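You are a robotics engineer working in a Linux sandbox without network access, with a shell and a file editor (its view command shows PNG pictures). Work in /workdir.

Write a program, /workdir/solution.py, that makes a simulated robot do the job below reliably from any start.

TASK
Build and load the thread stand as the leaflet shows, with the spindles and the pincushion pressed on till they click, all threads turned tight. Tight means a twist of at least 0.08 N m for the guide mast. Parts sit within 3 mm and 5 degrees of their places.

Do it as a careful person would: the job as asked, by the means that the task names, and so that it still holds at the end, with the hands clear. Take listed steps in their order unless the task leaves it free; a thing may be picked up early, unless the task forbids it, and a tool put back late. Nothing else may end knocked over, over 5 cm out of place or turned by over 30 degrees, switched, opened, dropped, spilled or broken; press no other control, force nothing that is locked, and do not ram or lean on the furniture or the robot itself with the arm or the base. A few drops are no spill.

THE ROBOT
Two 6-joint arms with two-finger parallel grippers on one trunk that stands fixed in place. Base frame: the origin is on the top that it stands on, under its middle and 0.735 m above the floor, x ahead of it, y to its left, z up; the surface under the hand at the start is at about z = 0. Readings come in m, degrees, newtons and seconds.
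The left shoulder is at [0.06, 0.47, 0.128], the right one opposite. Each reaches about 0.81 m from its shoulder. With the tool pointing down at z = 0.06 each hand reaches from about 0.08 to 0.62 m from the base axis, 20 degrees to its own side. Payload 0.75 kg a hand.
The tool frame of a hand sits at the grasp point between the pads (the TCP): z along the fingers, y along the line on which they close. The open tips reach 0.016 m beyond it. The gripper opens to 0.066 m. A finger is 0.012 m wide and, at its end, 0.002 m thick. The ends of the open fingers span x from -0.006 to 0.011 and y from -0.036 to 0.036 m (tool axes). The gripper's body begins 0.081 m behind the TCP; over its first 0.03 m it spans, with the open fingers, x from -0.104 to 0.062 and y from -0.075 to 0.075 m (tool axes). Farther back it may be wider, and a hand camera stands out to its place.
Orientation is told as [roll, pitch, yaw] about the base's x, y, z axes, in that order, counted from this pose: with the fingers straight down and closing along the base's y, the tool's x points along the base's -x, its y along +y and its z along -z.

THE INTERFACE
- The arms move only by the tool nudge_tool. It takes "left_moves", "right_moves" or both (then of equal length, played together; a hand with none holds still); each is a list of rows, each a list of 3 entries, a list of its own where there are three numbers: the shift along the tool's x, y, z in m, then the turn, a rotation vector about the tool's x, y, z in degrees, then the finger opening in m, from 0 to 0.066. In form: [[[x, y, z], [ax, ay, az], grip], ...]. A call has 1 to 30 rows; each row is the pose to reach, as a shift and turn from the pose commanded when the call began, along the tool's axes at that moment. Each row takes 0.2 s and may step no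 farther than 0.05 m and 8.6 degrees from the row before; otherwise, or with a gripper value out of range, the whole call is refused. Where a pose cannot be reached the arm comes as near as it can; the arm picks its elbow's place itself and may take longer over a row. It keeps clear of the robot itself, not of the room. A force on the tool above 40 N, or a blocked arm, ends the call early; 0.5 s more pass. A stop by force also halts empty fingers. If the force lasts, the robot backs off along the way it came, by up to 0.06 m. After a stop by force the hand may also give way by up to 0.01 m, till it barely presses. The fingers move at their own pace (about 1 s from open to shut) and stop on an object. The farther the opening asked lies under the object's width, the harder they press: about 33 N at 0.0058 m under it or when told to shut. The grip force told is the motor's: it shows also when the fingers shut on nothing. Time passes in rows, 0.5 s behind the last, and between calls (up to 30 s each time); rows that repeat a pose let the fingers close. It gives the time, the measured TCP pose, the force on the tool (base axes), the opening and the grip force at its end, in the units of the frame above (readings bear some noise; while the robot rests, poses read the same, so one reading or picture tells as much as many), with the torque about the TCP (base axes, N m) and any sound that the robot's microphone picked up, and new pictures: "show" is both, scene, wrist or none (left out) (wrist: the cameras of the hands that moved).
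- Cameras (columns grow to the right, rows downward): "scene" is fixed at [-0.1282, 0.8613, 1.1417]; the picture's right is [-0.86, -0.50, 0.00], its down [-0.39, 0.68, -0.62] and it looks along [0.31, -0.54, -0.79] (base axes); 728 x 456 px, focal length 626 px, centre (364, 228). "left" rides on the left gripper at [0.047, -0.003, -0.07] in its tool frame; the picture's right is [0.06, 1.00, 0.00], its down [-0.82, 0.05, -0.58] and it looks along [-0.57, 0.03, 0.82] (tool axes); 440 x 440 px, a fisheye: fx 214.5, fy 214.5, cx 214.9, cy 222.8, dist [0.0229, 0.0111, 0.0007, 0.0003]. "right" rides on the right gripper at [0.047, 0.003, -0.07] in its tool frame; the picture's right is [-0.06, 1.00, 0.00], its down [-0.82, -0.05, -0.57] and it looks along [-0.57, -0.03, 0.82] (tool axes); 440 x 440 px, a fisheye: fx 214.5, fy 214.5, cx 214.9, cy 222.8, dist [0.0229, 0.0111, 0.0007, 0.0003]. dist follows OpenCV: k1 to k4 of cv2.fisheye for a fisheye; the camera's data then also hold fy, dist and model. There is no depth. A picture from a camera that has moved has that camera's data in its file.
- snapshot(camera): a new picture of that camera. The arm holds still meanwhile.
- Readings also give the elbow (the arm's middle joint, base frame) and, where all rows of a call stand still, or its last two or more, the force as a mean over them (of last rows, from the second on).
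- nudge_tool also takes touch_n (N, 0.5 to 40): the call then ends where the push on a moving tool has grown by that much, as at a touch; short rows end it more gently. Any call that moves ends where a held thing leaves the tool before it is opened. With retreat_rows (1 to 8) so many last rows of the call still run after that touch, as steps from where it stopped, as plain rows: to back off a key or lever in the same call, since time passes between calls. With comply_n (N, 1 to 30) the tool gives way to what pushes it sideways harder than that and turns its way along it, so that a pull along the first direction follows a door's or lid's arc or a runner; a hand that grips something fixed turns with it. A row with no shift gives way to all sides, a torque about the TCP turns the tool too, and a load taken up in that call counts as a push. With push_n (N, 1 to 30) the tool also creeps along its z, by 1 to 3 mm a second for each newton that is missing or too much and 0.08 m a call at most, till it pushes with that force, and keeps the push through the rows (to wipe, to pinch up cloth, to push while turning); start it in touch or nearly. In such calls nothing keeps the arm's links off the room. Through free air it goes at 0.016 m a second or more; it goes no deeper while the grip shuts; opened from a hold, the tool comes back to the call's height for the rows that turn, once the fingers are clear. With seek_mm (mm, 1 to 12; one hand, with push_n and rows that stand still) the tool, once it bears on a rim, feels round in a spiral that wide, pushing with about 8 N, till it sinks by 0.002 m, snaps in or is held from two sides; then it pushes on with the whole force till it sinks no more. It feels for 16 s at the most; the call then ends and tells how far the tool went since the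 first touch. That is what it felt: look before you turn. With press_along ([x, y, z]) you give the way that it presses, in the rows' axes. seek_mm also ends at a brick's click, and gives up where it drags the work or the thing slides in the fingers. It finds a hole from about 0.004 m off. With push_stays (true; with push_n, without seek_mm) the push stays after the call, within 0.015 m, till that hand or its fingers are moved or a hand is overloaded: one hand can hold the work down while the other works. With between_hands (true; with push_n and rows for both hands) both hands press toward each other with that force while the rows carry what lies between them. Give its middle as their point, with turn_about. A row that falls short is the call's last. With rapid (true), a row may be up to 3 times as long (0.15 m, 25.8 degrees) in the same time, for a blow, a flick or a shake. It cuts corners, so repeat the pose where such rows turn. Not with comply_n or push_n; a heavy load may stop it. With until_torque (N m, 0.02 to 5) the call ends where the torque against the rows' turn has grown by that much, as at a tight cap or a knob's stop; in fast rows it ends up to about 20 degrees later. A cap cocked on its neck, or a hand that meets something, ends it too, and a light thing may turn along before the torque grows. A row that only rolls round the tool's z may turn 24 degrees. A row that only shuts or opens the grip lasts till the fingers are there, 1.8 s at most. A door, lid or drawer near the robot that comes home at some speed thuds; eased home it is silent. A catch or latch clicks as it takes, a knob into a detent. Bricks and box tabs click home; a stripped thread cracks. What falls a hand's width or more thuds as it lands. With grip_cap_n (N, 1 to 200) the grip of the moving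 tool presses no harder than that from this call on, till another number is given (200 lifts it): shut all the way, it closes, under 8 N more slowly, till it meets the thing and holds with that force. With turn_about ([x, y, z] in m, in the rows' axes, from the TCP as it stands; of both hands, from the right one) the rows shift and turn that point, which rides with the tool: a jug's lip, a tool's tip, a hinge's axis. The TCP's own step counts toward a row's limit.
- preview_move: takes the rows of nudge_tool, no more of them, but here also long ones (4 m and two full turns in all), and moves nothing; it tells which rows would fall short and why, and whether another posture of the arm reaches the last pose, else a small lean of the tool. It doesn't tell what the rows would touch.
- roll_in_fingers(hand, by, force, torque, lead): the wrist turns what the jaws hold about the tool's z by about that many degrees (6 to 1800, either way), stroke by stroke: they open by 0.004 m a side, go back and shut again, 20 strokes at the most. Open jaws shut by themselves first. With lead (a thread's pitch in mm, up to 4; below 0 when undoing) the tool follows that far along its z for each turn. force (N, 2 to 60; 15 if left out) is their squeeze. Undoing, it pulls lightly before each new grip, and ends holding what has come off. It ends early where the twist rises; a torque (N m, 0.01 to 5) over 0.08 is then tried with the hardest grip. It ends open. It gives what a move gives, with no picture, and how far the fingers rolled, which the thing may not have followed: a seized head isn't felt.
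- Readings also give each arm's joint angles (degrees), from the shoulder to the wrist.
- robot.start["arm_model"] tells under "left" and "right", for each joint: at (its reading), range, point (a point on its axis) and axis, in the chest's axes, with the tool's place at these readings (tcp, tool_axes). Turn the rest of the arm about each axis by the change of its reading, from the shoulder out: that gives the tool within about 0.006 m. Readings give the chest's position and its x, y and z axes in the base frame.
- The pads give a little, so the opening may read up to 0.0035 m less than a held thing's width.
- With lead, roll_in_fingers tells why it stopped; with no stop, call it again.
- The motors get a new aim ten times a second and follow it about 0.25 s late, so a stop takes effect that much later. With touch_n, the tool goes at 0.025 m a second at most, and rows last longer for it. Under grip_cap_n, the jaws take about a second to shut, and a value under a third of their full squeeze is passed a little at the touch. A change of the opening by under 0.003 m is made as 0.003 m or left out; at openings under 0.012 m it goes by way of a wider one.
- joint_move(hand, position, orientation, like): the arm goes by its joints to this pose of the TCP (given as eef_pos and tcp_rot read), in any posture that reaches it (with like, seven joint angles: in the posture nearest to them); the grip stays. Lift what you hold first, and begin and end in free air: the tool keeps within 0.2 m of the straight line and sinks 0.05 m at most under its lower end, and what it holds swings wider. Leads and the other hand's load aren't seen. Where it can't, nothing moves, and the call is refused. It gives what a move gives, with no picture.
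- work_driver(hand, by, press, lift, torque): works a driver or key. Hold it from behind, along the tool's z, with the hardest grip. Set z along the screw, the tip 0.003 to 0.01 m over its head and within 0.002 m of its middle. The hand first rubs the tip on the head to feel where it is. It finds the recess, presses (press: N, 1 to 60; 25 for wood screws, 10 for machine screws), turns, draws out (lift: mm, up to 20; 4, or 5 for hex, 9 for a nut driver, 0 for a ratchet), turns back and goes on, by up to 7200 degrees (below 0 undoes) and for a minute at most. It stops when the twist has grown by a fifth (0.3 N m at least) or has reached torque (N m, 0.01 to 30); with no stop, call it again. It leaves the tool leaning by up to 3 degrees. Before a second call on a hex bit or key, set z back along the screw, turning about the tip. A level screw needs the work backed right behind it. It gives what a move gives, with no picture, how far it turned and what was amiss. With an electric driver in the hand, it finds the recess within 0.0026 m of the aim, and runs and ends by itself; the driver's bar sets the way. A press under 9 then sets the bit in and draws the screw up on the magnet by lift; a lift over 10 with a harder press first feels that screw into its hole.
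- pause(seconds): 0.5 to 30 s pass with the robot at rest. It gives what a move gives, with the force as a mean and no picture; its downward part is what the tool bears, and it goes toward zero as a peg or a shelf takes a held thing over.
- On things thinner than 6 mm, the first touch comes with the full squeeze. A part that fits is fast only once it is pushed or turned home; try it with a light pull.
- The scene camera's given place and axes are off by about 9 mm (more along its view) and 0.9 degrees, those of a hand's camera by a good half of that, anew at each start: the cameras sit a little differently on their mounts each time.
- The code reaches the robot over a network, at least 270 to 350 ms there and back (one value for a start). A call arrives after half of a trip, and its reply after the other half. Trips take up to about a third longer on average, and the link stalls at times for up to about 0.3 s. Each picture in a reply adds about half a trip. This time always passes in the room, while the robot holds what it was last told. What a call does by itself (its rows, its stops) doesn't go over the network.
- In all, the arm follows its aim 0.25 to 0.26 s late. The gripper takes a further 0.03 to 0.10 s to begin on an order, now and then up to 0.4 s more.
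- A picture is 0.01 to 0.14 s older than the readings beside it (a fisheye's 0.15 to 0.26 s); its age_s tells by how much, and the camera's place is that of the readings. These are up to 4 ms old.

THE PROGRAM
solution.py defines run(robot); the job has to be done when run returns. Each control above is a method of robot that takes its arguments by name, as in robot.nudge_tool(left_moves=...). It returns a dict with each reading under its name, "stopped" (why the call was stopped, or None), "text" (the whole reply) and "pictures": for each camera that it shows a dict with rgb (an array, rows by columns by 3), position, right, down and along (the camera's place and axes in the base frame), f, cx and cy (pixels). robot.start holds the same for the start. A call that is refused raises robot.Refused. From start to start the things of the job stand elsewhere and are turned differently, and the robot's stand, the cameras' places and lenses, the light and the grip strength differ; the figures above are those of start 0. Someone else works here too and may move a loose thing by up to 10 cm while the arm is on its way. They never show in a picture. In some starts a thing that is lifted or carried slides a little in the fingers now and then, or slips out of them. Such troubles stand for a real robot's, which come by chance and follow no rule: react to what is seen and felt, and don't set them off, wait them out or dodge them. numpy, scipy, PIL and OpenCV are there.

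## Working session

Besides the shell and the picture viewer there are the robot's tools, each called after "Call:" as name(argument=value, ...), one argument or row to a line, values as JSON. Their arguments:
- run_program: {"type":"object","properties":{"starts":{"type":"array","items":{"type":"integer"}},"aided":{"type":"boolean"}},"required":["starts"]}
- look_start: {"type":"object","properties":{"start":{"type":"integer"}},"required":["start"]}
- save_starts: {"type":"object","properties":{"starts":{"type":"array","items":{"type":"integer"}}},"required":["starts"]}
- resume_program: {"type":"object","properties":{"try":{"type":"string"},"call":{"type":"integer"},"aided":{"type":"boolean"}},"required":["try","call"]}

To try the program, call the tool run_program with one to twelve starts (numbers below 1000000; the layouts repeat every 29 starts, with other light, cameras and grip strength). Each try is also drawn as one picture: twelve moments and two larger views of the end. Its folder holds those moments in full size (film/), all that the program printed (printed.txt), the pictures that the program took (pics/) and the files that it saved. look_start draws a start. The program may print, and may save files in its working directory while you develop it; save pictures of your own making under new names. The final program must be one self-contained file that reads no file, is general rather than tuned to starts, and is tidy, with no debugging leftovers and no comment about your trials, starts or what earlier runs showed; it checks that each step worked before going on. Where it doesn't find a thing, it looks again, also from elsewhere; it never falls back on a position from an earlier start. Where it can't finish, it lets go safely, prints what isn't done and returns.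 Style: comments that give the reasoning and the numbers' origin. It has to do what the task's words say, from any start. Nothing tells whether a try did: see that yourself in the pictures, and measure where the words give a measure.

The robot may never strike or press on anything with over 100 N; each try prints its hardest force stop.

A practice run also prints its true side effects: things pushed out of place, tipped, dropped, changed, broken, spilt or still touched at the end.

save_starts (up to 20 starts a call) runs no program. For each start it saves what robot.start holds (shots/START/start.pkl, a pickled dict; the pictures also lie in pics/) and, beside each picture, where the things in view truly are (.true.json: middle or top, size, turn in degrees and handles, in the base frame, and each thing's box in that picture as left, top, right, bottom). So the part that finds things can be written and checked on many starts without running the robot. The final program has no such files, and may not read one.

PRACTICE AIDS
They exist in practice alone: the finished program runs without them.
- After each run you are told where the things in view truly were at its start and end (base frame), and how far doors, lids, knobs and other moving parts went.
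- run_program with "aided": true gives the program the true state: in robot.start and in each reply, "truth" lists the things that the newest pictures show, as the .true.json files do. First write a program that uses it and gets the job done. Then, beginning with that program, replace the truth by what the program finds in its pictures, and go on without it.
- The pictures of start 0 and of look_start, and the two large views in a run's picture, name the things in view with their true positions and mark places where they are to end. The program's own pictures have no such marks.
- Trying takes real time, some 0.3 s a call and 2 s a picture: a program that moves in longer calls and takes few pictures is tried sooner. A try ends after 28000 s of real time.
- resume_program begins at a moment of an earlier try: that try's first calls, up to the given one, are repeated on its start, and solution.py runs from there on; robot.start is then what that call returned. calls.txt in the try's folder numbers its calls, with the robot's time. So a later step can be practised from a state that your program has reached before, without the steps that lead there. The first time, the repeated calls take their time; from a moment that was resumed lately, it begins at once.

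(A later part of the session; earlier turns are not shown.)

```bash
cd /workdir && cat src/p8_handling.py
```

```text
# ----------------------------------------------------------------------------
# Looking round, taking parts and putting them down.
# ----------------------------------------------------------------------------
# For the left hand, and mirrored for the right: x, y, z in m, yaw and lean in degrees. The
# first looks lie over all that can stand on the table; the resting hand is out of the other's way.
FIRST_LOOK = (0.27, 0.20, 0.22, 0, 25)
SURVEY = [(0.30, 0.10, 0.22, -40, 0), (0.22, 0.10, 0.21, -70, -10), (0.37, 0.12, 0.21, -15, 10),
          (0.38, 0.30, 0.22, 10, 5), (0.43, 0.43, 0.22, 20, 10), (0.28, 0.36, 0.23, -50, -15)]
REST = (0.34, 0.36, 0.26, 0, 0)
# Where to look, one after the other, for a part that the first looks don't show.
SEARCH_POINTS = [np.array([x, y, 0.02]) for x in (0.2, 0.39, 0.58) for y in (-0.45, -0.25, -0.05, 0.15, 0.33, 0.5)]
# The coloured parts come first, as they can then be left out when the pale ones are sought.
PARTS = {RACK: 1, BAR: 1, CONES[0]: 1, CONES[2]: 1, CUSHION: 1, CONES[1]: 1, BOBBINS[0]: 1, BOBBINS[2]: 1,
         BOBBINS[1]: 1, HOLDER: 3, MAST: 2, SPINDLE: 3}


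def posture(hand, x, y, z, yaw, lean):
    return pose((x, SIDE[hand] * y, z), tool_axes(SIDE[hand] * yaw * DEG, lean * DEG))


def play_in_hand(kind):
    """How far a part may sit otherwise in the hand than meant, as a twist about the pads. They fix
    where it is between them, but it can shift along them and swing about the line on which they close."""
    return np.r_[0.0012, 0.0003, 0.0015, 0.4 * DEG, 0.8 * DEG, (0.01 if kind.round else 0.4) * DEG]


def slid(in_hand, twist):
    return pose(PAD) @ from_twist(twist) @ pose(-PAD) @ in_hand


def track(load, view, camera, bumped):
    """Correct the pose of a part in the hand, and tell whether it is recognised. It is taken to have
    moved only if that explains clearly more of its edges. From one camera a slide and a swing can look
    alike; but its weight makes it slide down, and a bump makes it swing."""
    outline, back = any_shade(load.kind.outline), inverse(camera)
    expected = len(edge_profiles(view, back @ load.in_hand, outline, 1)[0])

    def fit_near(start, doubt, handicap):
        factor = np.linalg.cholesky(doubt)
        fit = fit_outlines([(view, outline)], lambda z: [back @ slid(start, factor @ z)], 6)
        return (fit.found[0] / (max(fit.seen[0], 0.7 * expected) + 3) - handicap, slid(start, factor @ fit.z),
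                factor @ np.linalg.inv(fit.weight) @ factor.T)

    play = np.diag(play_in_hand(load.kind)) ** 2
    options = [fit_near(load.in_hand, load.doubt + 0.1**2 * play + np.diag([0, 0, 0, 0, bumped * 0.3 * DEG, 0]) ** 2, 0)]
    if options[0][0] < 0.85:
        down, held_at = unit(-view.tool[2, :3] * [1, 0, 1]), apply(inverse(load.in_hand), PAD)[2]
        lowest_hold, highest_hold = min(held_at, load.kind.grip) - 0.008, 2 * load.kind.middle[2] + 0.005
        aside, sunk = MM * np.mgrid[-4:4.1, round((lowest_hold - held_at) / MM):(highest_hold - held_at) / MM].reshape(2, -1)
        shifts, leads = aside[:, None] * np.cross(EY, down) + sunk[:, None] * down, []
        # In the hand, the pincushion shows only its ball, which looks the same however it has swung.
        for angle in [0] if load.kind is CUSHION else DEG * np.r_[-40:-10:3, -10:10, 10:41:3]:
            swung = slid(load.in_hand, np.r_[0, 0, 0, angle * EY])
            poses = np.tile(swung, (len(shifts), 1, 1))
            poses[:, :3, 3] += shifts
            oddness = (0.02 * np.log1p(abs(angle) / DEG) * (0.7 if bumped else 2) + 15 * abs(aside)
                       + 0.02 * np.log1p(abs(sunk) / MM) * np.where(bumped | (sunk < 0), 2.5, 0.7))
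            merits = rough_merits(view, back @ poses, outline(apply(inverse(swung), camera[:3, 3]))) - 0.7 * oddness
            leads.append((merits.max(), poses[merits.argmax()], oddness[merits.argmax()]))
        options += [fit_near(start, load.doubt + 0.4**2 * play + np.diag([0, 0, 0, 0, DEG, 0]) ** 2, 0.04 + oddness)
                    for _, start, oddness in sorted(leads, key=lambda lead: -lead[0])[:3]]
    merit, where, doubt = max(options, key=lambda option: option[0])
    if DEBUG: DEBUG("note", "in hand", load.kind.name, (to_twist(pose(-PAD) @ where @ inverse(load.in_hand) @ pose(PAD)) * [1e3, 1e3, 1e3, 57, 57, 57]).round(1), "%.2f %.2f" % (options[0][0], merit))
    if merit > 0.42:
        load.in_hand, load.doubt = where, doubt
    return merit > 0.42


class Handler(Rig):
    def __init__(self, robot):
        super().__init__(robot)
        self.scene = Scene(self.calibration)
        self.lost_at = None  # where the part that went missing last was
        self.eyes = []  # from where the last searching looks were taken
        self.mounted = {}  # by the number of its step, each part that was let go in its place
        self.done = set()  # the steps whose result was heard, felt or seen

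    # Moving.

    def other(self, arm):
        return self.arms["left" if arm.hand == "right" else "right"]

    def check(self, arm, stopped=None):
        """Raise if the last move was stopped, or if the fingers no longer hold their load as they did."""
        if arm.load is not None and arm.width < 0.4 * arm.load.kind.width:
            name, arm.load, self.lost_at = arm.load.kind.name, None, arm.tool[:3, 3]
            raise Trouble(f"the {name} slipped out of the {arm.hand} hand")
        if arm.load is not None and arm.load.kind is MAST and arm.width < MAST.width - 0.003:
            sunk = MAST_SHOULDER + 0.007 - apply(inverse(arm.load.in_hand), PAD)[2]
            if sunk > 0.015:
                arm.load.in_hand = arm.load.in_hand @ pose(-sunk * UP)
                raise Trouble(f"the mast has slid through the {arm.hand} hand as far as its pin")
        if stopped:
            raise Trouble(f"the {arm.hand} hand was stopped: {stopped}")

    def travel(self, arm, goal):
        things, arm.jitter = self.scene.things + [Thing(HAND, self.other(arm).tool)], np.eye(4)
        self.check(arm, arm.follow(route(self.scene, arm, goal, things) + [goal]))

    def move(self, arm, goal, step):
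        self.check(arm, arm.line(goal, step))

    def lift(self, arm, rise):
        self.move(arm, shifted(arm.tool, rise * UP), 0.008)

    def creep_down(self, arm, goal, point, depth, within=0.001, spin=False):
        """Creep till a point of the tool is right over where it is at the goal, and then down through
        there to this depth, or till it meets something. Gives the depth that it got to."""
        behind, forces, centred = 0.0, [arm.force[2]], False  # behind: by how much it has failed to sink as told
        for count in range(50):
            miss, turned = arm.miss(goal, point), spin * yaw_of(goal @ inverse(arm.tool))
            off = norm(miss[:2]) + 0.11 * abs(turned) + 1e-6  # only the bar can be turned amiss; its holes are 0.11 m out
            centred = centred or behind > 0.001 or miss[2] > -0.0022 and off < within * (1 + count / 20)
            # The vertical force reads steadily to about 1 N as long as the hand keeps sinking. Past
            # the goal, friction on a chamfer may have to be overcome.
            push = 5 if miss[2] > 0.0012 else 2.5
            meets = arm.force[2] > (np.median(forces) + push if behind > 0.001 else max(forces[0], 0) + 12)
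            if centred and miss[2] > depth or behind > 0.0035 + 0.001 * push or meets:
                break
            sink = 0.0008 if centred else np.clip(-miss[2] - 0.0016, -0.0008, 0.0013)
            # Farther down, a chamfer may be guiding it, so only a large offset is worked against.
            gain = 0.7 * (1 if not centred or miss[2] < -0.0008 else max(0, 1 - 0.0012 / off))
            forces.append(arm.force[2])
            self.check(arm, arm.creep(point, np.r_[gain * np.clip(miss[:2], -0.002, 0.002), -sink], gain * turned))
            behind = max(0.0, behind + sink - (arm.miss(goal, point)[2] - miss[2])) * (miss[2] > -0.004)
            if DEBUG: DEBUG("learn", "creep", arm.miss(goal, point) / MM, "behind %.1f" % (behind / MM), centred, arm.force)
        return arm.miss(goal, point)[2]

    def settle(self, arm, goal, point=PAD, depth=-0.0005, within=0.001):
        """Come down to a pose, the last 5 mm by creeping."""
        self.move(arm, arm.poised(goal, point, 0.005), 0.005)
        return self.creep_down(arm, goal, point, depth, within)

    def rest(self, arm):
        goal = posture(arm.hand, *REST)
        if norm(arm.miss(goal)) > 0.04:
            self.travel(arm, goal)

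    def use(self, hand):
        self.rest(self.other(self.arms[hand]))
        return self.arms[hand]

    # Looking.

    def loads(self):
        return [Thing(arm.load.kind, arm.tool @ arm.load.in_hand) for arm in self.arms.values() if arm.load]

    def learn(self, view, share=0.5):
        """Let a view improve the calibration by the mat and the plate, or else by one of them.
        Tells whether it shows the plate where that is taken to be."""
        self.calibration.locate(view)
        clear = masked(view, self.loads() + [thing for thing in self.scene.things if thing.kind not in (PLATE, POST, FOOT)])
        mat, plate = [Mark("mat", mat_outline, clear)], [Mark("plate", plate_outline, clear)]
        fast = [thing for number, thing in self.mounted.items() if number in self.done]
        plate += [Mark("plate", outline, masked(view, self.loads())) for outline in self.scene.landmarks(view.camera[:3, 3], fast)]
        shown = (self.calibration.learn(view, mat + plate, share) or self.calibration.learn(view, plate, 0.7)
                 or self.calibration.learn(view, mat, share))
        self.scene.update()
        eye = apply(inverse(self.scene.plate.pose), view.camera[:3, 3])
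        view.faces_plate = sum(mark.view.shows(view.pixels(apply(self.scene.plate.pose, mark.outline(eye)[:, :3]))).sum()
                               for mark in plate) > 30
        view.shows_plate = "plate" in shown
        return view.shows_plate

    def see(self, arm):
        view = self.look(arm.hand)
        self.learn(view)
        arm.jitter = view.jitter
        return view

    def see_point(self, point, earlier=()):
        """A new view of a point by the empty hand that is best placed for it, or None."""
        eyes = self.eyes[-4:] + [view.camera[:3, 3] for view in earlier]
        options = [(*viewpoint(self.scene, hand, point, eyes), hand) for hand, arm in self.arms.items() if not arm.load]
        cost, tool, hand = min(options, key=lambda option: option[0] + 2 * norm(self.arms[option[2]].tool[:3, 3] - point))
        if not np.isfinite(cost):
            return None
        arm = self.use(hand)
        arm.grip = OPEN
        self.eyes.append((tool @ self.calibration.camera_in_tool(hand))[:3, 3])
        self.travel(arm, tool)
        return self.see(arm)

    def survey(self):
        """Calibrate both arms, and find the mat, the base and the easel; if need be, again from other poses."""
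        for attempt in range(3):
            views = self.look_round(attempt * np.array([-0.015, 0, 0.015, 12, 0]))
            if self.orient(views):
                self.scene.things.append(Thing(EASEL, easel_pose(views, self.scene.mat)))
                return views
        raise Trouble("the views don't agree on where the mat and the base are")

    def look_round(self, change):
        """Each camera is first placed on its hand, and then shown the table."""
        views = []
        self.move(self.arms["right"], posture("right", *REST), 0.04)
        for hand, arm in self.arms.items():
            for yaw in (0, -25, 25):  # the fingers have to stand out against what lies behind them
                self.move(arm, posture(hand, *FIRST_LOOK) @ pose(rotation=about_z(yaw * DEG)), 0.04)
                fingers = []
                for opening in (0.025, 0.045, OPEN):
                    arm.set_grip(opening)
                    fingers.append(self.look(hand))
                if self.calibration.learn_mount(fingers):
                    break
            views.append(fingers[-1])
            for numbers in SURVEY + change:
                self.move(arm, posture(hand, *numbers), 0.04)
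                views.append(self.look(hand))
            self.move(arm, posture(hand, *REST), 0.04)
        return views

    def orient(self, views):
        """The mat alone gives a rough calibration, good enough to find the base. As one of its edges
        can be mistaken, the filter then starts again with both. Tells whether the views came to agree."""
        calibration, fresh = self.calibration, copy.deepcopy(self.calibration)
        guess = best_rectangle(from_above(views, MAT_TOP, darkness)[0], MAT_HALF, 0.05, DEG * np.arange(-99, -80, 3))
        calibration.doubt("mat", 0.02, 0.03, guess)
        for view in views:
            calibration.learn(view, [Mark("mat", mat_outline, view)], 0.7)
        # The mat is grey, so it tells each camera's colour cast.
        grid = apply(self.scene.mat, np.mgrid[-1:1:20j, -1:1:20j, 0:1].reshape(3, -1).T * np.r_[MAT_HALF, 0])
        for view in views:
            calibration.locate(view)
        for hand, white in self.white.items():
            greys = np.vstack([view.colours(view.pixels(grid))[view.shows(view.pixels(grid))] for view in views if view.hand == hand])
            white[:] = np.median(greys / (greys.mean(1, keepdims=True) + 1e-3), 0)
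        guesses = calibration.state[calibration.FLAT["mat"]], plate_place(views)
        self.scene.things.append(self.scene.plate)
        for attempt in range(4):
            calibration.state, calibration.covariance = fresh.state.copy(), fresh.covariance.copy()
            for name, guess in zip(("mat", "plate"), guesses):
                calibration.doubt(name, 0.012, 0.04, guess)
            for view in views:
                view.jitter = np.eye(4)
            shown = [view.hand for view in views[attempt:] + views[:attempt] if self.learn(view, 0.7)]
            self.note("orient", attempt, shown.count("left"), shown.count("right"))
            if min(shown.count(hand) for hand in SIDE) >= 3:
                for view in views:
                    calibration.locate(view)
                return True
        calibration.state, calibration.covariance = fresh.state, fresh.covariance
        self.scene.forget(self.scene.plate)
        return False

    def missing(self, kind):
        known = self.scene.without(*self.scene.racked) + self.scene.racked + self.loads()
        return PARTS[kind] - sum(thing.kind is kind for thing in known)

    def proof_for(self, thing, views):
        """The merit from which a part is believed. Streaks and upright edges are common, so a rod needs
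        two near views and more merit than the others, but the less, the longer it has been missed."""
        if thing.kind not in RODS:
            return SURE
        if sum(norm(view.camera[:3, 3] - thing.middle) < 0.36 for view in views_of(thing.middle, views, [])) < 2:
            return np.inf
        return SURE + max(0.03, 0.2 - 0.04 * self.scene.retries)

    def take_stock(self, views):
        """Enter the missing parts that the views show; gives places where others may be."""
        hints = []
        for kind in PARTS:
            for merit, where in self.scene.find(kind, views, self.missing(kind)) if self.missing(kind) > 0 else ():
                thing = Thing(kind, where)
                self.note("found", kind.name, thing.middle / MM, "tilt %.0f merit %.2f" % (thing.tilt / DEG, merit))
                if merit >= self.proof_for(thing, views):
                    self.scene.things.append(thing)
                    self.scene.update()
                elif merit > SURE * (1 if kind in RODS else 0.6):
                    hints.append(thing.middle)
        return hints

    def search(self, views=(), near=None):
        """Look round till all parts are known: first near where one was lost, then at what
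        might be one, then all over the table, where the least has been seen first."""
        views, points, tried = list(views), list(SEARCH_POINTS), []
        hints = self.take_stock(views) if views else [] if near is None else [np.r_[near[:2], 0.02]]
        while any(self.missing(kind) > 0 for kind in PARTS) and points:
            hints = [hint for hint in hints if sum(norm(hint - other) < 0.03 for other in tried) < 1]
            if near is None:
                points.sort(key=lambda point: -min([norm((view.camera[:3, 3] - point)[:2]) for view in views], default=0) - point[0] - self.search_bias(point))
            else:
                points.sort(key=lambda point: norm(point - near))
            tried.append(hints[0] if hints and len(tried) < 2 * (len(SEARCH_POINTS) - len(points)) + 3 else points.pop(0))
            view = self.see_point(tried[-1], views)
            if view is not None:
                views.append(view)
                hints = self.take_stock(views)

    def search_bias(self, point):
        """The parts of a kind lie together: the pale ones to the left, the coloured to the right."""
        return 0.5 * any(self.missing(kind) > 0 and (point[1] > 0.1) == (kind in (HOLDER, BAR, RACK)) for kind in PARTS)

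    def lose(self, thing, reason):
        """Strike a part from the scene, so that it is looked for again; gives the trouble to raise."""
        self.scene.forget(thing)
        self.lost_at = thing.middle
        return Trouble(reason)

    def recognise(self, thing, views):
        """Correct the pose of a loose part by new views; raise if it is gone."""
        anchor = thing.carrier or thing
        views = [masked(view, self.loads() + [rod for rod in self.scene.things if rod.carrier is anchor]) for view in views]
        if anchor.kind is not RACK:
            views = views_of(thing.middle, views, self.scene.without(thing))
        merit, where = self.scene.identify(anchor.kind, views, anchor.middle[:2], 0.004, yaw_of(anchor.pose), anchor.pose)
        self.note("sight", anchor.kind.name, (apply(where, anchor.kind.middle) - anchor.middle) / MM, "tilt %.0f merit %.2f" % (angle_between(where[:3, 2], UP) / DEG, merit))
        if DEBUG and views: DEBUG("picture", views[0], where, anchor.kind)
        # To be believed at the very place where it is expected, it needn't show so clearly.
        if merit < SURE - 0.1 * (norm(apply(where, anchor.kind.middle) - anchor.middle) < 0.003):
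            raise self.lose(anchor, f"the {anchor.kind.name} is no longer where it was")
        anchor.pose = where
        self.scene.update()

    def sight_load(self, arm, view, bumped=False):
        """Correct the pose of the part in a hand; tells whether the view shows it."""
        load, view = arm.load, masked(view, [])
        near = apply(load.in_hand, load.kind.points)
        view.cover(apply(view.tool, near[near[:, 2] < PAD[2]]), free=1)  # the fingers lie behind that end
        shown = track(load, view, self.calibration.camera_in_tool(arm.hand), bumped)
        if DEBUG: DEBUG("picture", view, view.tool @ load.in_hand, load.kind)
        return shown

    def inspect(self, arm):
        """Measure how a rod sits in the hand. It is a mirror, so its foot shows only against the white table."""
        self.use(arm.hand)
        for tool in itertools.islice(backdrops(self.scene, arm), 3):
            self.travel(arm, tool)
            if self.sight_load(arm, self.see(arm), bumped=True):
                return
        raise Trouble(f"the {arm.load.kind.name} can't be made out in the {arm.hand} hand")

    def shifted_in_hand(self, arm, view):
        """Whether the top of a rod, which is near the camera and always shows well, has moved in the
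        picture. If so, it gives a first idea of how the rod sits now."""
        load, trial, view = arm.load, copy.copy(arm.load), masked(view, [])
        points = apply(trial.in_hand, trial.kind.points)
        view.cover(apply(view.tool, points[points[:, 2] > 0]))
        view.cover(apply(view.tool, points[points[:, 2] < -0.003]), free=1)
        if not track(trial, view, self.calibration.camera_in_tool(arm.hand), True):
            return True
        tops = [view.pixels(apply(view.tool @ rod.in_hand, 2 * rod.kind.middle)) for rod in (trial, load)]
        self.note("top moved %.1f px" % norm(tops[0] - tops[1]))
        if norm(tops[0] - tops[1]) > 8:
            load.in_hand, load.doubt = trial.in_hand, load.doubt + np.diag(play_in_hand(load.kind)) ** 2
        return norm(tops[0] - tops[1]) > 1.5

    # Taking and putting down.

    def pick(self, move):
        arm, thing, kind = self.use(move.hand), move.thing, move.thing.kind
        tool = pick_station(self.scene, arm.hand, thing, move.hold)[1]
        arm.grip, rise, planned, lying = pick_opening(thing), pick_rise(thing), tool, thing.is_lying_rod
        self.travel(arm, shifted(tool, rise * UP))
        for last in (False, True):
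            view = self.see(arm)
            if not lying:  # from so near and so aslant, a rod's sheen doesn't show where it lies
                self.recognise(thing, [view])
            tool = turned_like(kind, thing.pose, move.hold, tool)
            if norm(tool[:3, 3] - planned[:3, 3]) > 0.012 or norm(to_twist(inverse(tool) @ planned)[3:]) > 12 * DEG:
                self.move(arm, shifted(planned, rise * UP), 0.012)
                raise Trouble(f"the {kind.name} lies otherwise than it seemed")
            if not last:
                self.move(arm, shifted(tool, 0.02 * UP), 0.009)
        self.settle(arm, tool, depth=0.003 if lying else -0.0005)  # for a lying rod, till the fingertips touch the ground
        self.note("pick", kind.name, arm.hand, arm.miss(tool, PAD) / MM, "lean %.0f" % (angle_between(tool[:3, 2], -UP) / DEG))
        if norm(arm.miss(tool, PAD)) < 0.005:
            arm.set_grip(0)
        if not -0.0035 < arm.width - kind.width < 0.004:
            width = arm.width
            self.let_go(arm, pick_opening(thing), rise)
            if kind in RODS and width < 0.4 * kind.width:
                self.scene.unrack(thing)
                self.scene.false_leads.append(thing.middle)
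                raise self.lose(thing, f"the fingers met no {kind.name}")
            raise Trouble(f"the fingers met {width / MM:.0f} mm instead of the {kind.name}")
        # The pads have drawn the part to their middle and its axis into their plane.
        in_hand, held_at = inverse(arm.tool) @ thing.pose, apply(move.hold, PAD) * UP
        grip = apply(inverse(move.hold) if lying else in_hand, held_at)
        rotation = turn_onto(in_hand[:3, 2], in_hand[:3, 2] * [1, 0, 1]) @ in_hand[:3, :3]
        if not kind.round:
            rotation = turn_onto(rotation[:, 1], np.sign(rotation[1, 1]) * EY) @ rotation
        thing.in_hand = pose(grip * [1, 0, 1], rotation) @ pose(-held_at)
        thing.doubt = np.diag(play_in_hand(kind)) ** 2
        thing.carrier, arm.load = None, thing
        self.scene.forget(thing)
        try:
            self.lift(arm, rise)
        finally:  # a rod that slips out this early drops back into its slot
            self.scene.unrack(arm.load)
        foot = thing.in_hand[2, 3]
        if not lying:  # that one points at the camera
            (self.shifted_in_hand if kind in RODS else self.sight_load)(arm, self.see(arm))
        if thing.in_hand[2, 3] > foot + 0.008:  # it has slid down in the fingers
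            self.lift(arm, thing.in_hand[2, 3] - foot)
        return arm

    def let_go(self, arm, opening, rise, pushing=True):
        """Stop pushing, open the fingers where they are and draw the hand up."""
        if pushing:
            arm.bear(0)
        arm.set_grip(opening)
        thing, arm.load = arm.load, None
        if thing is not None:
            thing.pose = arm.tool @ thing.in_hand
            self.scene.things.append(thing)
        self.lift(arm, rise)

    def station(self, arm, goal):
        """The cost and the tool's pose for setting the load down at a goal."""
        raised = goal._replace(where=shifted(goal.where, 0.002 * UP))  # a slide in the fingers may have used up the tips' room
        return place_station(self.scene, arm.hand, arm.load, inverse(arm.load.in_hand), raised)

    def carry(self, arm, goal):
        """Bring the load over its goal; gives the tool's pose at the goal."""
        cost, tool = self.station(arm, goal)
        if not np.isfinite(cost):
            raise Trouble(f"the {arm.load.kind.name} is held so that it can't be put in its place")
        self.travel(self.use(arm.hand), shifted(tool, goal.rise * UP))
        return tool

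    def put_down(self, arm, goal):
        thing = arm.load
        tool = self.carry(arm, goal)
        if thing.kind in RODS and goal.where[2, 2] > 0.9:
            # Where along it the pads hold a rod that lay is known only to 12 mm, so its foot feels for the ground.
            self.move(arm, shifted(tool, 0.03 * UP), 0.009)
            self.see(arm)
            sunk = self.settle(arm, shifted(tool, 0.015 * UP), PAD, 0.03, 0.003)
            self.note("felt", sunk / MM)
            thing.in_hand = thing.in_hand @ pose((sunk - 0.015) * UP)
            self.lift(arm, 0.02)
        for last in (False, True):
            view = self.see(arm)
            if thing.kind not in RODS:
                self.sight_load(arm, view)
            where = self.scene.rested(thing.kind, apply(goal.where, thing.kind.middle)[:2], goal.where[:3, :3])
            tool = turned_like(thing.kind, where, inverse(thing.in_hand), tool)
            self.settle(arm, tool, PAD, 0.006, 0.003) if last else self.move(arm, shifted(tool, 0.02 * UP), 0.009)
        self.note("put down", thing.kind.name, arm.miss(tool) / MM)
        self.let_go(arm, pick_opening(thing), goal.rise, pushing=thing.kind not in RODS)  # any jerk would topple a rod
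        thing.pose = self.scene.rested(thing.kind, thing.middle[:2], goal.where[:3, :3])
        if thing.kind not in RODS:
            self.recognise(thing, [self.see(arm)])

    def stow(self, arm):
        """Put down what a hand holds, in the steadiest way that its hold allows."""
        thing = arm.load
        thing.pose = arm.tool @ thing.in_hand
        for tilt in sorted([0.0, *thing.kind.rests], reverse=thing.kind in RODS):
            goals, costs = free_spots(self.scene, thing, tilt, {arm.hand}, ())
            costs = [cost + self.station(arm, goal)[0] for cost, goal in zip(costs, goals)]
            if np.isfinite(costs).any():
                return self.put_down(arm, goals[np.argmin(costs)])
        raise Trouble(f"the {arm.hand} hand finds no place to put down the {thing.kind.name}")

    def push(self, thing):
        """Push a part that can't be gripped out of its corner, if there is a way."""
        _, hand, tool, shift = best_push(self.scene, thing)
        self.note("push", thing.kind.name, hand, shift)
        if hand is not None:
            arm = self.use(hand)
            arm.set_grip(OPEN)
            self.travel(arm, shifted(tool, 0.06 * UP))
            self.see(arm)
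            arm.set_grip(0)
            self.move(arm, shifted(tool, 0.02 * UP), 0.009)
            self.settle(arm, tool, TIPS)
            self.move(arm, shifted(arm.tool, shift), 0.004)
            self.lift(arm, 0.06)

    def set_aside(self, thing, hand, keep_out=()):
        if thing.is_lying_rod:
            views = []
            for end in (0, 2):
                views += filter(None, [self.see_point(apply(thing.pose, end * thing.kind.middle), views)])
            self.recognise(thing, views)
        move = best_aside(self.scene, thing, hand, keep_out)
        if move is NO_MOVE:
            if self.scene.retries and thing.carrier is None:  # the first time, it is only looked at again
                self.push(thing)
            raise self.lose(thing.carrier or thing, f"no hand can take the {thing.kind.name} as it seems to lie")
        self.note("aside", thing.kind.name, move.hand, thing.middle / MM, move.goal.where[:3, 3] / MM, "%.1f" % move.cost)
        self.put_down(self.pick(move), move.goal)

    def note(self, *words):
        self.robot.note(*words)
```

```bash
cd /workdir && cat src/p7_planning.py
```

```text
# ----------------------------------------------------------------------------
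# Planning: which poses suit an arm, and how far the hand keeps from things.
# ----------------------------------------------------------------------------
HAND_BODY = np.vstack([solid.points(0.018) for solid in HAND.solids[:-1]])
# A finger's cross-section at some z: x from and to, y (outward from the pad's face) from and to.
FINGER_SECTIONS = np.array([(-72, -20, 20, 5, 29), (-55, -27, 29, 5, 29), (-40, -22, 24, 4, 26), (16, -3, 9, 0, 2)])
FINGER = MM * np.array([(x, y, z) for z in (16, 12, 7, 1, -6, -14, -23, -33, -44, -55, -68)
                        for section in [[np.interp(z, FINGER_SECTIONS[:, 0], c) for c in FINGER_SECTIONS.T[1:]]]
                        for x in np.linspace(*section[:2], 3 if z > 0 else 5) for y in section[2:]])
LOOSE_TOP = 0.095  # over the tallest loose part, a cone on the mat
NEAR = 0.04  # what is farther off than this is of no concern
Bulk = namedtuple("Bulk", "points margins")


def bulk(opening=None, load=None):
    """Points on the hand, with its fingers if an opening is given, and on what it holds.
    Their margins allow for the gaps between them and for the errors of calibration."""
    parts = [(HAND_BODY, np.full(len(HAND_BODY), 0.008))]
    if opening is not None:
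        parts += [((FINGER + opening / 2 * EY) * [1, side, 1], 0.002 + 0.04 * (0.016 - FINGER[:, 2])) for side in (1, -1)]
    if load is not None:
        parts += [(apply(load.in_hand, load.kind.points), np.full(len(load.kind.points), 0.003))]
    return Bulk(*map(np.concatenate, zip(*parts)))


def placed(tools, body):
    """The points of a bulk at each of these tool poses."""
    tools = np.asarray(tools)
    return body.points @ tools[:, :3, :3].transpose(0, 2, 1) + tools[:, None, :3, 3]


def lowest(tools, body):
    return placed(tools, body)[..., 2].min(1)


def clearance(scene, tools, body, things):
    """For each tool pose, how far the hand stays from the things and from the ground."""
    points = placed(tools, body)
    margins = np.broadcast_to(body.margins, points.shape[:2])
    # A fingertip may all but graze the ground or the plate, so a gap to them counts fourfold.
    level_margins = 2.2 * (margins - 0.002)
    gaps = np.minimum(4 * (points[..., 2] - scene.ground(points) - level_margins), NEAR)
    gaps = np.minimum(gaps, scene.off_walls(points) - margins)
    for thing in things:
        corners = thing.points
        low, high = corners.min(0) - NEAR, corners.max(0) + NEAR
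        near = points[..., 2] < high[2]
        near[near] = ((points[near] > low) & (points[near] < high)).all(1)
        local = apply(inverse(thing.pose), points[near])
        for solid in thing.kind.solids if len(local) else ():
            distance = solid.distance(local)
            gap = 4 * (distance - level_margins[near]) if solid is PLATE.solids[0] else distance - margins[near]
            gaps[near] = np.minimum(gaps[near], gap)
    return gaps.min(1)


# From the shoulder to the wrist. The stretched arm has 0.606 m, but the nearer it comes to that,
# the farther the play of its joints throws the tool.
FINE_SPAN, FULL_SPAN = 0.572, 0.59
# Farther back than this, the right upper arm meets the wall behind it.
SHOULDER_LIMIT = {"left": -35 * DEG, "right": -12 * DEG}


def strain(hand, tool, limit=FULL_SPAN):
    """How ill a pose suits the arm: 0 at best, about 1 near a limit, infinite beyond it."""
    span = norm(tool[:3, 3] - HAND_LENGTH * tool[:3, 2] - SHOULDER[hand])
    if span > limit:
        return np.inf
    _, shoulder, _, roll, pitch, spin = joints_for(hand, tool) / DEG
    # With the forearm rolled by 90 degrees, the last four joints can't move the tool along its axis.
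    if shoulder * DEG < SHOULDER_LIMIT[hand] or not 22 < pitch < 119 or abs(spin) > 165 or abs(roll) > 68:
        return np.inf
    return ((max(0, span - 0.5) / 0.065) ** 2 + (max(0, 45 - pitch) / 25) ** 2 + (min(0, shoulder + 5) / 30) ** 2
            + 0.5 * (roll / 80) ** 2 + 0.3 * (spin / 165) ** 2)


def crowding(gap):
    """The cost of a clearance: 0 from 12 mm on, infinite under 0."""
    return np.where(gap < 0, np.inf, 2 * np.maximum(0, 1 - gap / 0.012) ** 2)


def holding(height, lean, pad=PAD):
    """The tool's pose in the frame of a part that it holds at this height and lean."""
    return pose(height * UP, tool_axes(0, lean)) @ pose(-pad)


def best_station(scene, hand, tools, opening, rise, things, thing=None, limit=FULL_SPAN):
    """Of these tool poses, the one that the hand can best come down to from rise m above,
    as (cost, index). Only the hand's body has to keep off the thing that it is about."""
    costs = np.array([strain(hand, tool, limit) if tool[2, 2] < -0.45 else np.inf for tool in tools])
    for index in np.flatnonzero(np.isfinite(costs)):
        lean = angle_between(tools[index][:3, 2], -UP)
        costs[index] += 0.3 * strain(hand, shifted(tools[index], rise * UP)) + (lean / (50 * DEG)) ** 2
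        if scene.retries:  # each further try favours another side to come from
            costs[index] += 0.4 * (1 + np.cos(2 * yaw_of(tools[index]) + 2.4 * scene.retries))
    gaps = np.full(len(tools), NEAR)
    for height in np.linspace(0, rise, int(rise / 0.035) + 2):
        live = np.flatnonzero(np.isfinite(costs) & (gaps >= 0))
        if len(live):
            raised = pose(height * UP) @ np.asarray(tools)[live]
            gaps[live] = np.minimum(gaps[live], clearance(scene, raised, bulk(opening), things))
            if thing is not None and height == 0:
                gaps[live] = np.minimum(gaps[live], clearance(scene, raised, bulk(), [thing]))
    costs += crowding(gaps)
    return costs.min(), int(costs.argmin())


def within_reach(hand, tool):
    """The pose, drawn toward the shoulder or pushed from it as far as the arm needs, or None."""
    outward = unit((tool[:3, 3] - SHOULDER[hand]) * [1, 1, 0])
    trials = (shifted(tool, shift * outward) for shift in sorted(np.linspace(-0.2, 0.2, 21), key=abs))
    return next((trial for trial in trials if strain(hand, trial) < np.inf), None)


def swing(hand, a, b, arch):
    """Rows from a to b along which every joint turns evenly, but for the forearm, which rises by arch on the way."""
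    first, last = joints_for(hand, a), joints_for(hand, b)

    def poses(count):
        return [forward(hand, first + part * (last - first) - arch * np.sin(np.pi * part) * np.eye(6)[2])
                for part in np.linspace(0, 1, count)]

    rough = poses(9)
    twists = np.array([to_twist(inverse(p) @ q) for p, q in zip(rough, rough[1:])])
    count = 8 * max(np.linalg.norm(twists[:, :3], axis=1).max() / ROW_SHIFT,
                    np.linalg.norm(twists[:, 3:], axis=1).max() / ROW_TURN)
    return poses(int(count) + 2)[1:-1] + [b]


def route(scene, arm, goal, things):
    """Rows to a pose in free air: up, across and down. They keep 0.03 m from all things where
    they can, as the arm cuts corners, and over the cones' height, as things may have been moved."""
    start, body = arm.tool, bulk(max(arm.grip, arm.width), arm.load)
    allowed = min(0.005, clearance(scene, [start, goal], body, things).min() - 0.002)

    def cost_of(path):
        gaps = clearance(scene, path, body, things)
        return 0.02 * len(path) + (np.maximum(0, 1 - gaps / 0.03) ** 2).sum() if gaps.min() >= allowed else np.inf

    def way_out(end, height, shifts):
        """The best straight way from an end of the route up to a height: (cost, its upper end)."""
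        if end[2, 3] >= height and len(shifts) == 1:
            return 0.0, end
        tops = [within_reach(arm.hand, shifted(end, [*shift, max(0, height - end[2, 3])])) for shift in shifts]
        return min(((cost_of(between(end, top, 0.02)), top) for top in tops if top is not None),
                   key=lambda option: option[0], default=(np.inf, None))

    best = (np.inf, None)
    slanted = [0.08 * about_z(angle)[:2, 0] for angle in DEG * np.arange(0, 360, 45)]
    for shifts, arch in (([(0, 0)], 0), (slanted, 0), ([(0, 0)], 15 * DEG), ([(0, 0)], 30 * DEG)):
        for height in np.arange(min(start[2, 3], goal[2, 3]), 0.42, 0.035) if best[0] > 5 else ():
            (rising, up), (sinking, over) = way_out(start, height, shifts), way_out(goal, height, shifts)
            if rising + sinking < best[0]:
                across = swing(arm.hand, up, over, arch)
                cost = rising + sinking + cost_of(across) + 0.3 * np.clip((LOOSE_TOP - lowest(across, body)) / 0.03, 0, 1).sum()
                if cost < best[0]:
                    best = cost, (between(start, up, 0.02, ROW_TURN) + [up] if up is not start else []) + across + (
                        [over] + between(over, goal, 0.015, ROW_TURN) if over is not goal else [])
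    if best[1] is None:
        raise Trouble(f"the {arm.hand} hand has no free way")
    return best[1]


def viewpoint(scene, hand, point, earlier):
    """A pose from which the hand sees a point well and from elsewhere than the earlier eyes,
    as (cost, pose). It stays over the cones' height."""
    tools = [pose(point, tool_axes(yaw, lean)) @ pose((aside, 0, -distance))
             for yaw in DEG * np.arange(0, 360, 20) for lean in DEG * np.array([-40, -20, 0, 20])
             for distance in (0.14, 0.2) for aside in (0.0, 0.07)]
    tools = [tool for tool in tools if strain(hand, tool) < np.inf]
    if not tools:
        return np.inf, None
    eyes = (tools @ scene.calibration.camera_in_tool(hand))[:, :3, 3]
    rays = np.linspace(point + 0.04 * unit(eyes - point), eyes, 30, axis=1)
    costs = (np.array([0.5 * strain(hand, tool) for tool in tools]) + 5 * np.linalg.norm(eyes - point, axis=1)
             + 3 * (1 - unit(eyes - point)[:, 2])
             + crowding(np.minimum(clearance(scene, tools, bulk(OPEN), scene.things) - 0.015,
                                   lowest(tools, bulk(OPEN)) - LOOSE_TOP)))
    for thing in scene.things:
        costs += thing.distance(rays).min(1) < 0.012
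    if earlier:
        costs += 2 * np.maximum(0, 1 - np.linalg.norm(eyes[:, None] - earlier, axis=2).min(1) / 0.12)
    return costs.min(), tools[costs.argmin()]


def backdrops(scene, arm):
    """Poses, the best first, at which the camera sees the foot of what the hand holds against bare table."""
    foot, body = arm.load.in_hand[:3, 3], bulk(arm.width, arm.load)
    eye = scene.calibration.camera_in_tool(arm.hand)[:3, 3]
    spots = np.mgrid[0.1:0.72:0.04, -0.5:0.62:0.04, 0:1].reshape(3, -1).T
    bare = ((abs(apply(inverse(scene.mat), spots)[:, :2]) - MAT_HALF).max(1) > 0.025) & (scene.on_table(spots) > 0.05)
    spots = spots[bare & (np.min([thing.distance(spots) for thing in scene.things], 0) > 0.03)]
    options = []
    for spot, yaw in itertools.product(spots, DEG * np.arange(-90, 91, 30)):
        rotation = about_z(yaw) @ arm.tool[:3, :3]
        ray = rotation @ (foot - eye)
        tool = pose(spot + ray * (LOOSE_TOP + 0.01) / min(ray[2], -0.01) - rotation @ foot, rotation)
        options.append((0.5 * strain(arm.hand, tool) + 5 * norm(tool[:3, 3] - arm.tool[:3, 3]) + 0.3 * abs(yaw), spot, tool))
    for cost, spot, tool in sorted(options, key=lambda option: option[0]):
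        ray = np.linspace(spot, apply(tool, foot), 12)
        if (np.isfinite(cost) and min(thing.distance(ray).min() for thing in scene.things) > 0.02
                and clearance(scene, [tool], body, scene.things)[0] > 0.025):
            yield tool


def spun(kind, where):
    """The poses of a part that can't be told from this one."""
    return where @ np.array([pose(rotation=about_z(angle)) for angle in DEG * np.arange(0, 360, 10 if kind.round else 180)])


def turned_like(kind, where, hold, tool):
    """The tool's pose at this hold on a part, spun round it to be most like another pose."""
    rest = where[:3, :3].T @ tool[:3, :3] @ hold[:3, :3].T
    angle = np.arctan2(rest[1, 0] - rest[0, 1], rest[0, 0] + rest[1, 1])
    return where @ pose(rotation=about_z(angle if kind.round else np.pi * round(angle / np.pi))) @ hold


PICK_GAP, RELEASE_GAP = 0.015, 0.009  # by how much the fingers open beyond a part's width
# where: the part's pose; rise: from how high it comes down; limit: of the arm's span there
Goal = namedtuple("Goal", "where rise limit")
Move = namedtuple("Move", "cost hand thing hold goal")
NO_MOVE = Move(np.inf, None, None, None, None)


def pick_rise(thing):
    return 0.053 if thing.kind is MAST else 0.075


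def pick_opening(thing):
    if thing.kind is BAR:  # it can be taken only across, where the mat's edge may leave little room
        return BAR.width + RELEASE_GAP
    return min(OPEN, PICK_GAP + (thing.kind.width if thing.tilt < 50 * DEG else 2 * thing.kind.radius))


def pick_station(scene, hand, thing, hold):
    tools = spun(thing.kind, thing.pose) @ hold
    cost, index = best_station(scene, hand, tools, pick_opening(thing), pick_rise(thing), scene.without(thing), thing)
    return cost, tools[index]


def place_station(scene, hand, thing, hold, goal):
    tools = spun(thing.kind, goal.where) @ hold
    cost, index = best_station(scene, hand, tools, thing.kind.width + RELEASE_GAP, goal.rise,
                               scene.without(thing), limit=goal.limit)
    return cost, tools[index]


def holds_of(kind, leans):
    # A mast is screwed on by rolling the wrist, so it has to lie on the wrist's axis.
    return [(3.0 * (kind is MAST and lean != 0), holding(kind.grip, lean * DEG, PAD * [0, 1, 1] if kind is MAST else PAD))
            for lean in leans]


def corner_holds(kind):
    """Holds on a lying rod, with their costs. It is too low for the pads' middle, so it passes through their
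    lowest corner. A hand that leans by about 45 degrees can stand it up; a steeper one can only lay it elsewhere."""
    for lean in DEG * np.array([-90, -70, -55, -45, -35, 35, 45, 55, 70, 90, 110, -110]):
        down = tool_axes(0, lean)[0] * np.sign(tool_axes(0, lean)[0, 2])
        beyond = ((FINGER - PAD) @ down).max() - (kind.radius - 0.0005)
        for part in (0.5, 0.3, 0.7, 0.15, 0.85):
            yield 3 * abs(part - 0.5), holding(2 * part * kind.middle[2], lean, PAD + max(0, beyond) * down)


def best_move(scene, thing, goals, penalties=None):
    """The hand, the hold and the goal with which a part is best taken and put down."""
    picks, best = [], NO_MOVE
    leans = range(-50, 51, 10) if thing.tilt < 50 * DEG else range(-150, 151, 5)
    holds = corner_holds(thing.kind) if thing.is_lying_rod else holds_of(thing.kind, leans)
    for hand, (cost, hold) in itertools.product(SIDE, holds):
        cost += pick_station(scene, hand, thing, hold)[0]
        picks += [(cost, hand, hold)] * bool(np.isfinite(cost))
    picks.sort(key=lambda pick: pick[0])
    for goal, penalty in zip(goals, penalties or [0] * len(goals)):
        for cost, hand, hold in picks:
            if cost + penalty < best.cost - 0.3:
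                cost += penalty + place_station(scene, hand, thing, hold, goal)[0]
                best = Move(cost, hand, thing, hold, goal) if cost < best.cost else best
    return best


def discomfort(hand, xy):
    """0 in the ring round a shoulder in which its hand works best, 1 at 0.07 m outside of it."""
    return (np.maximum(0, abs(np.linalg.norm(xy - SHOULDER[hand][:2], axis=-1) - 0.39) - 0.09) / 0.07) ** 2


def free_spots(scene, thing, tilt, hands, keep_out):
    """Level places with room round them that these hands reach, as goals and their penalties."""
    kind, others, found = thing.kind, scene.without(thing) + list(keep_out), []
    grid = np.mgrid[0.12:0.53:0.02, -0.44:0.58:0.02].reshape(2, -1).T
    grid = grid[sum(discomfort(hand, grid) for hand in hands) < 6]
    for yaw in DEG * np.arange(0, 360 if tilt else 1 if kind.round else 180, 30 if tilt else 15):
        rotation = about_z(yaw) @ about_y(tilt)
        outline = cv2.convexHull(np.float32((kind.points - kind.middle) @ rotation[:2].T))[:, 0]
        rim = np.vstack([np.linspace(a, b, int(norm(b - a) / 0.02) + 1, False) for a, b in zip(outline, np.roll(outline, 1, 0))])
        points = np.dstack([grid[:, None] + rim + 0.008 * unit(rim), np.full((len(grid), len(rim)), 0.016)])
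        floor = scene.ground(points)
        room = np.min([other.distance(points).min(1) for other in others], 0)
        costs = (sum(discomfort(hand, grid) for hand in hands) + 3 * np.maximum(0, 1 - room / 0.055) ** 2
                 + 1.5 * np.linalg.norm(grid - thing.middle[:2], axis=1) + (floor[:, 0] == 0) * (2 if kind is HOLDER else 0.3))
        usable = (np.ptp(floor, axis=1) == 0) & (room > 0.008) & (scene.on_table(points).min(1) > 0.06)
        if tilt > 50 * DEG and thing.tilt < 135 * DEG:  # it is laid so that a leaning hand can stand it up next
            tools = [pose((*xy, 0.04), tool_axes(yaw + np.pi, 45 * DEG)) for xy in grid]
            costs += [3 * min(strain(hand, tool) for hand in hands) for tool in tools]
        found += [(costs[i], grid[i], rotation) for i in np.flatnonzero(usable)]
    chosen = []
    for cost, xy, rotation in sorted(found, key=lambda spot: spot[0]):
        if len(chosen) < 16 and all(norm(xy - other) > 0.03 or other_rotation is not rotation for _, other, other_rotation in chosen):
            chosen.append((cost, xy, rotation))
    return [Goal(scene.rested(kind, xy, rotation), 0.06, FULL_SPAN) for _, xy, rotation in chosen], [cost for cost, _, _ in chosen]


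def best_aside(scene, thing, hand, keep_out):
    """The move that puts a part upright, or nearer to that, where this hand can take it well. A hand
    turns a part by about 90 degrees at most. So one that lies may have to be let go leaning, to fall
    onto its foot, and one that is upside down is first let go a little short of lying on its side."""
    def best_at(tilts):
        best = NO_MOVE
        for tilt, hands in itertools.product(tilts, ({hand}, set(SIDE))):
            if best.cost > 5:
                move = best_move(scene, thing, *free_spots(scene, thing, tilt, hands, keep_out))
                best = move if move.cost < best.cost else best
        return best

    on_side = thing.kind.rests[:1]
    if thing.tilt < 50 * DEG:
        return best_at([0.0])
    if thing.tilt > 135 * DEG:
        return best_at(on_side + 17 * DEG)
    move = best_at([0.0] if thing.kind in RODS else [0.0, 25 * DEG])
    return best_at(on_side) if move is NO_MOVE else move


def best_push(scene, thing):
    """How shut fingertips best push a part toward more room, as (cost, hand, their first pose, their shift).
    They are to pass over the plate's top, which is also high enough to tip over a bar that stands on its edge."""
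    others, points, best = scene.without(thing), thing.points, (np.inf, None, None, None)
    middle = np.r_[thing.middle[:2], min(points[:, 2].max() - 0.005, points[:, 2].min() + PLATE_TOP + 0.002)]
    for heading in yaw_of(thing.pose) + DEG * np.array([90, 270] if thing.kind is BAR and thing.tilt > 50 * DEG else range(0, 360, 20)):
        way = about_z(heading)[:, 0]
        swept = points + np.linspace(0, 0.035, 6)[:, None, None] * way
        gaps = np.array([other.distance(swept) for other in others])
        if gaps.min() < min(0, gaps[:, 0].min()) - 0.003 or scene.on_table(swept[-1]).min() < 0.04:
            continue
        cost = (6 * (np.maximum(0, 1 - gaps[:, -1] / 0.05) ** 2).mean(1).sum() + 0.5 * np.cos(heading + 2.4 * scene.retries)
                + 0.3 * min(discomfort(hand, (middle + 0.035 * way)[:2]) for hand in SIDE))
        behind = middle - np.arange(0, 0.15, 0.002)[:, None] * way
        start = behind[np.flatnonzero(thing.distance(behind) < 0.012)[-1]]
        tools = np.array([pose(start, tool_axes(yaw, lean)) @ pose(-TIPS)
                          for yaw in DEG * np.arange(0, 360, 30) for lean in DEG * np.array([-20, 0, 20, 40])])
        tools = tools[clearance(scene, pose(0.045 * way) @ tools, bulk(0.0), others) > 0]
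        for hand in SIDE if len(tools) else ():
            effort, index = best_station(scene, hand, tools, 0.0, 0.06, scene.things)
            best = (cost + effort, hand, tools[index], 0.045 * way) if cost + effort < best[0] else best
    return best


# ----------------------------------------------------------------------------
# Where the base should stand. A mast can be screwed on only with the hand straight
# down, and only the left hand reaches the rack, so both studs have to be near it.
# ----------------------------------------------------------------------------
MOUNTS = np.array([*STUDS, PEG, *HOLES, *PINS])
PLATE_RIM = Solid(PLATE_HALF / MM, 10, 10).points(0.02)
# What two hands can pinch to slide the base: a place on it, the pads' height and the width.
HANDLES = [(pin, 0.0105, 0.005) for pin in PINS[::2]] + [(stud, 0.0085, 0.006) for stud in STUDS] + [(PEG, 0.0085, 0.008)]
Slide = namedtuple("Slide", "path bent grips blockers")


def awkwardness(scene, where):
    """Under 1 where the whole job can be done with the base at this pose."""
    reach = np.linalg.norm(apply(where, MOUNTS)[:, :2] - SHOULDER["left"][:2], axis=1)
    inset = (MAT_HALF - abs(apply(inverse(scene.mat) @ where, MOUNTS)[:, :2])).min()
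    room = min(thing.distance(apply(where, PLATE_RIM)).min() for thing in scene.all(RACK) + scene.all(EASEL))
    return ((max(0, reach[:2].max() - 0.49) / 0.025) ** 2 + (max(0, reach.max() - 0.52) / 0.04) ** 2
            + (max(0, 0.29 - reach.min()) / 0.05) ** 2 + (max(0, 0.006 - inset) / 0.008) ** 2
            + (max(0, 0.05 - room) / 0.03) ** 2)


def plate_path(start, end, bent, count):
    """A straight way, or one that is bent so as to begin along x and to end along y."""
    turned, shift = wrap(yaw_of(end) - yaw_of(start)), end[:2, 3] - start[:2, 3]
    return [flat_pose(*(start[:2, 3] + (part + bent * part * (1 - part) * np.array([1, -1])) * shift),
                      yaw_of(start) + part * turned, MAT_TOP) for part in np.linspace(0, 1, count)]


def in_the_way(scene, path):
    """The things that the base would touch along a path, or stand too near to at its end."""
    found, back = [], np.array([inverse(where) for where in path])
    for thing in scene.things:
        if thing.kind is not PLATE and thing.carrier is None and norm(thing.middle - path[0][:3, 3]) < 0.7:
            points = thing.points
            points = points[points[:, 2] < 0.06][::2]
            local = np.einsum("pij,nj->pni", back[:, :2, :3], points) + back[:, None, :2, 3]
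            gaps = np.linalg.norm(np.maximum(abs(local) - PLATE_HALF, 0), axis=-1).min(1)
            if gaps.min() < min(0.012, gaps[0] - 0.002) or gaps[-1] < 0.025:
                found.append(thing)
    return found


def best_slide(scene):
    """The slide that brings the base to a good place with the least turning and clearing."""
    start, options = scene.plate.pose, []
    for x, y, yaw in itertools.product(np.arange(0.24, 0.42, 0.012), np.arange(0.0, 0.32, 0.016), DEG * np.arange(0, 360, 15)):
        end, turned = flat_pose(x, y, yaw, MAT_TOP), abs(wrap(yaw - yaw_of(start)))
        if turned < 110 * DEG and np.linalg.norm(apply(end, STUDS)[:, :2] - SHOULDER["left"][:2], axis=1).max() < 0.56:
            options.append((4 * awkwardness(scene, end) + 1.5 * turned + 5 * norm(end[:3, 3] - start[:3, 3]), end))
    ranked = []
    for cost, end in sorted(options, key=lambda option: option[0])[:300]:
        for bent in (False, True):
            path = plate_path(start, end, bent, 7)
            blockers = in_the_way(scene, path)
            if not any(thing.kind in (RACK, EASEL, POST, FOOT) for thing in blockers):
                clearing = sum(1.0 if thing.kind.round else 1.5 for thing in blockers)
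                ranked.append((cost + 0.2 * bent + clearing, Slide(path, bent, None, blockers)))
    best = (np.inf, None)
    for cost, slide in sorted(ranked, key=lambda option: option[0])[:50]:
        if cost < best[0] - 1.5:
            effort, grips = best_grips(scene, slide.path, scene.without(*slide.blockers))
            best = (cost + effort, slide._replace(grips=grips)) if cost + effort < best[0] else best
    if best[1] is None:
        raise Trouble("the base can't be slid to where the left hand reaches both studs")
    return best[1]


def best_grips(scene, path, things):
    """For each hand a handle's width and the tool's pose in the plate's frame, such that both
    can follow the path; with the cost of that."""
    taken = [thing.seat[:2, 3] for thing in things if thing.carrier is scene.plate]
    riding = [thing for thing in things if scene.plate in (thing, thing.carrier)]
    standing, choices = [thing for thing in things if thing not in riding], {}
    for hand in SIDE:
        choices[hand] = []
        for place, height, width in HANDLES:
            if all(norm(place[:2] - xy) > 0.01 for xy in taken):
                holds = [pose(place, about_z(spin)) @ holding(height, lean) for spin in DEG * np.arange(0, 360, 30)
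                         for lean in DEG * np.array([-15, 0, 15, 30])]
                costs = np.array([max(strain(hand, where @ hold) for where in path[::3]) + 1 + hold[2, 2] for hold in holds])
                for index in np.argsort(costs)[:6]:
                    tools, body = [where @ holds[index] for where in path], bulk(width + PICK_GAP)
                    # A jump in the joints would mean that one of them passes its end on the way.
                    jump = abs(np.diff([joints_for(hand, tool) for tool in tools], axis=0)).max()
                    if np.isfinite(costs[index]) and jump < 90 * DEG:
                        gap = min(clearance(scene, tools, body, standing).min(), 0.006 + clearance(scene, tools[:1], body, riding)[0])
                        hover = max(strain(hand, shifted(tool, 0.06 * UP)) for tool in tools[::6])
                        choices[hand].append((costs[index] + crowding(gap) + 0.2 * hover, width, holds[index]))
    best = (np.inf, None)
    for left, right in itertools.product(choices["left"], choices["right"]):
        if left[0] + right[0] < best[0] and hands_apart([where @ left[2] for where in path[::3]], [where @ right[2] for where in path[::3]]):
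            best = left[0] + right[0], {"left": left[1:], "right": right[1:]}
    return best


def hands_apart(lefts, rights):
    """The robot stops its hands about 0.15 m apart, and the arms must not cross."""
    for left, right in zip(lefts, rights):
        wrists = apply(left, -HAND_LENGTH * UP) - apply(right, -HAND_LENGTH * UP)
        if (norm(left[:3, 3] - right[:3, 3]) < 0.165 or norm(wrists) < 0.21 or wrists[1] < 0.08
                or Thing(HAND, right).distance(apply(left, HAND_BODY)).min() < 0.045):
            return False
    return True
```

```bash
cd /workdir && V=aside,fetch,pick,put\ down,slide\ to,slid python3 dry.py 13 2>&1 | cut -c1-200; diff <(sed -n '/^def best_aside/,/^def best_push/p' src/p7_planning.py) <(sed -n '/^def best_aside/,/^# ---/p' bak/src_run035/p7_planning.py)
```

```text
    slide to [288. 176.] -90.0 ['cone holder', 'guide bar'] 0.0
    aside cone holder left [344. 277.  24.] [360. 380.   9.] 0.2
    pick cone holder left [ 0.   -0.   -0.01] lean 0
    put down cone holder [ 0.27 -0.08  6.31]
    aside guide bar left [249.  288.   13.5] [140. 180.   0.] 1.6
    pick guide bar left [ 0.   -0.   -0.01] lean 0
    put down guide bar [ 0.09 -0.32  6.29]
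    slid [288. 176.] -90.00000000000003 True
    fetch mast left 0.1/0.0
    pick mast left [ 0. -0. -0.] lean 0
    fetch mast left 0.3/0.3
    pick mast left [ 0. -0. -0.] lean 0
    fetch pincushion right 0.5/0.0
pincushion: the pincushion lies otherwise than it seemed
13 FAIL at 2 9s calls 146 rows 671 |  [288. 176.] -90 ['cone', 'guid'] 0.0; aside cohol0.2 gubal1.6 | cost l0.1/0.0 l0.3/0.3 r0.5/0.0
1,22d0
< def best_aside(scene, thing, hand, keep_out):
<     """The move that puts a part upright, or nearer to that, where this hand can take it well. A hand
<     turns a part by about 90 degrees at most. So one that lies may have to be let go leaning, to fall
<     onto its foot, and one that is upside down is first let go a little short of lying on its side."""
<     def best_at(tilts):
<         best = NO_MOVE
<         for tilt, hands in itertools.product(tilts, ({hand}, set(SIDE))):
<             if best.cost > 5:
<                 move = best_move(scene, thing, *free_spots(scene, thing, tilt, hands, keep_out))
<                 best = move if move.cost < best.cost else best
<         return best
< 
<     on_side = thing.kind.rests[:1]
<     if thing.tilt < 50 * DEG:
<         return best_at([0.0])
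<     if thing.tilt > 135 * DEG:
<         return best_at(on_side + 17 * DEG)
<     move = best_at([0.0] if thing.kind in RODS else [0.0, 25 * DEG])
<     return best_at(on_side) if move is NO_MOVE else move
< 
< 
< def best_push(scene, thing):
```

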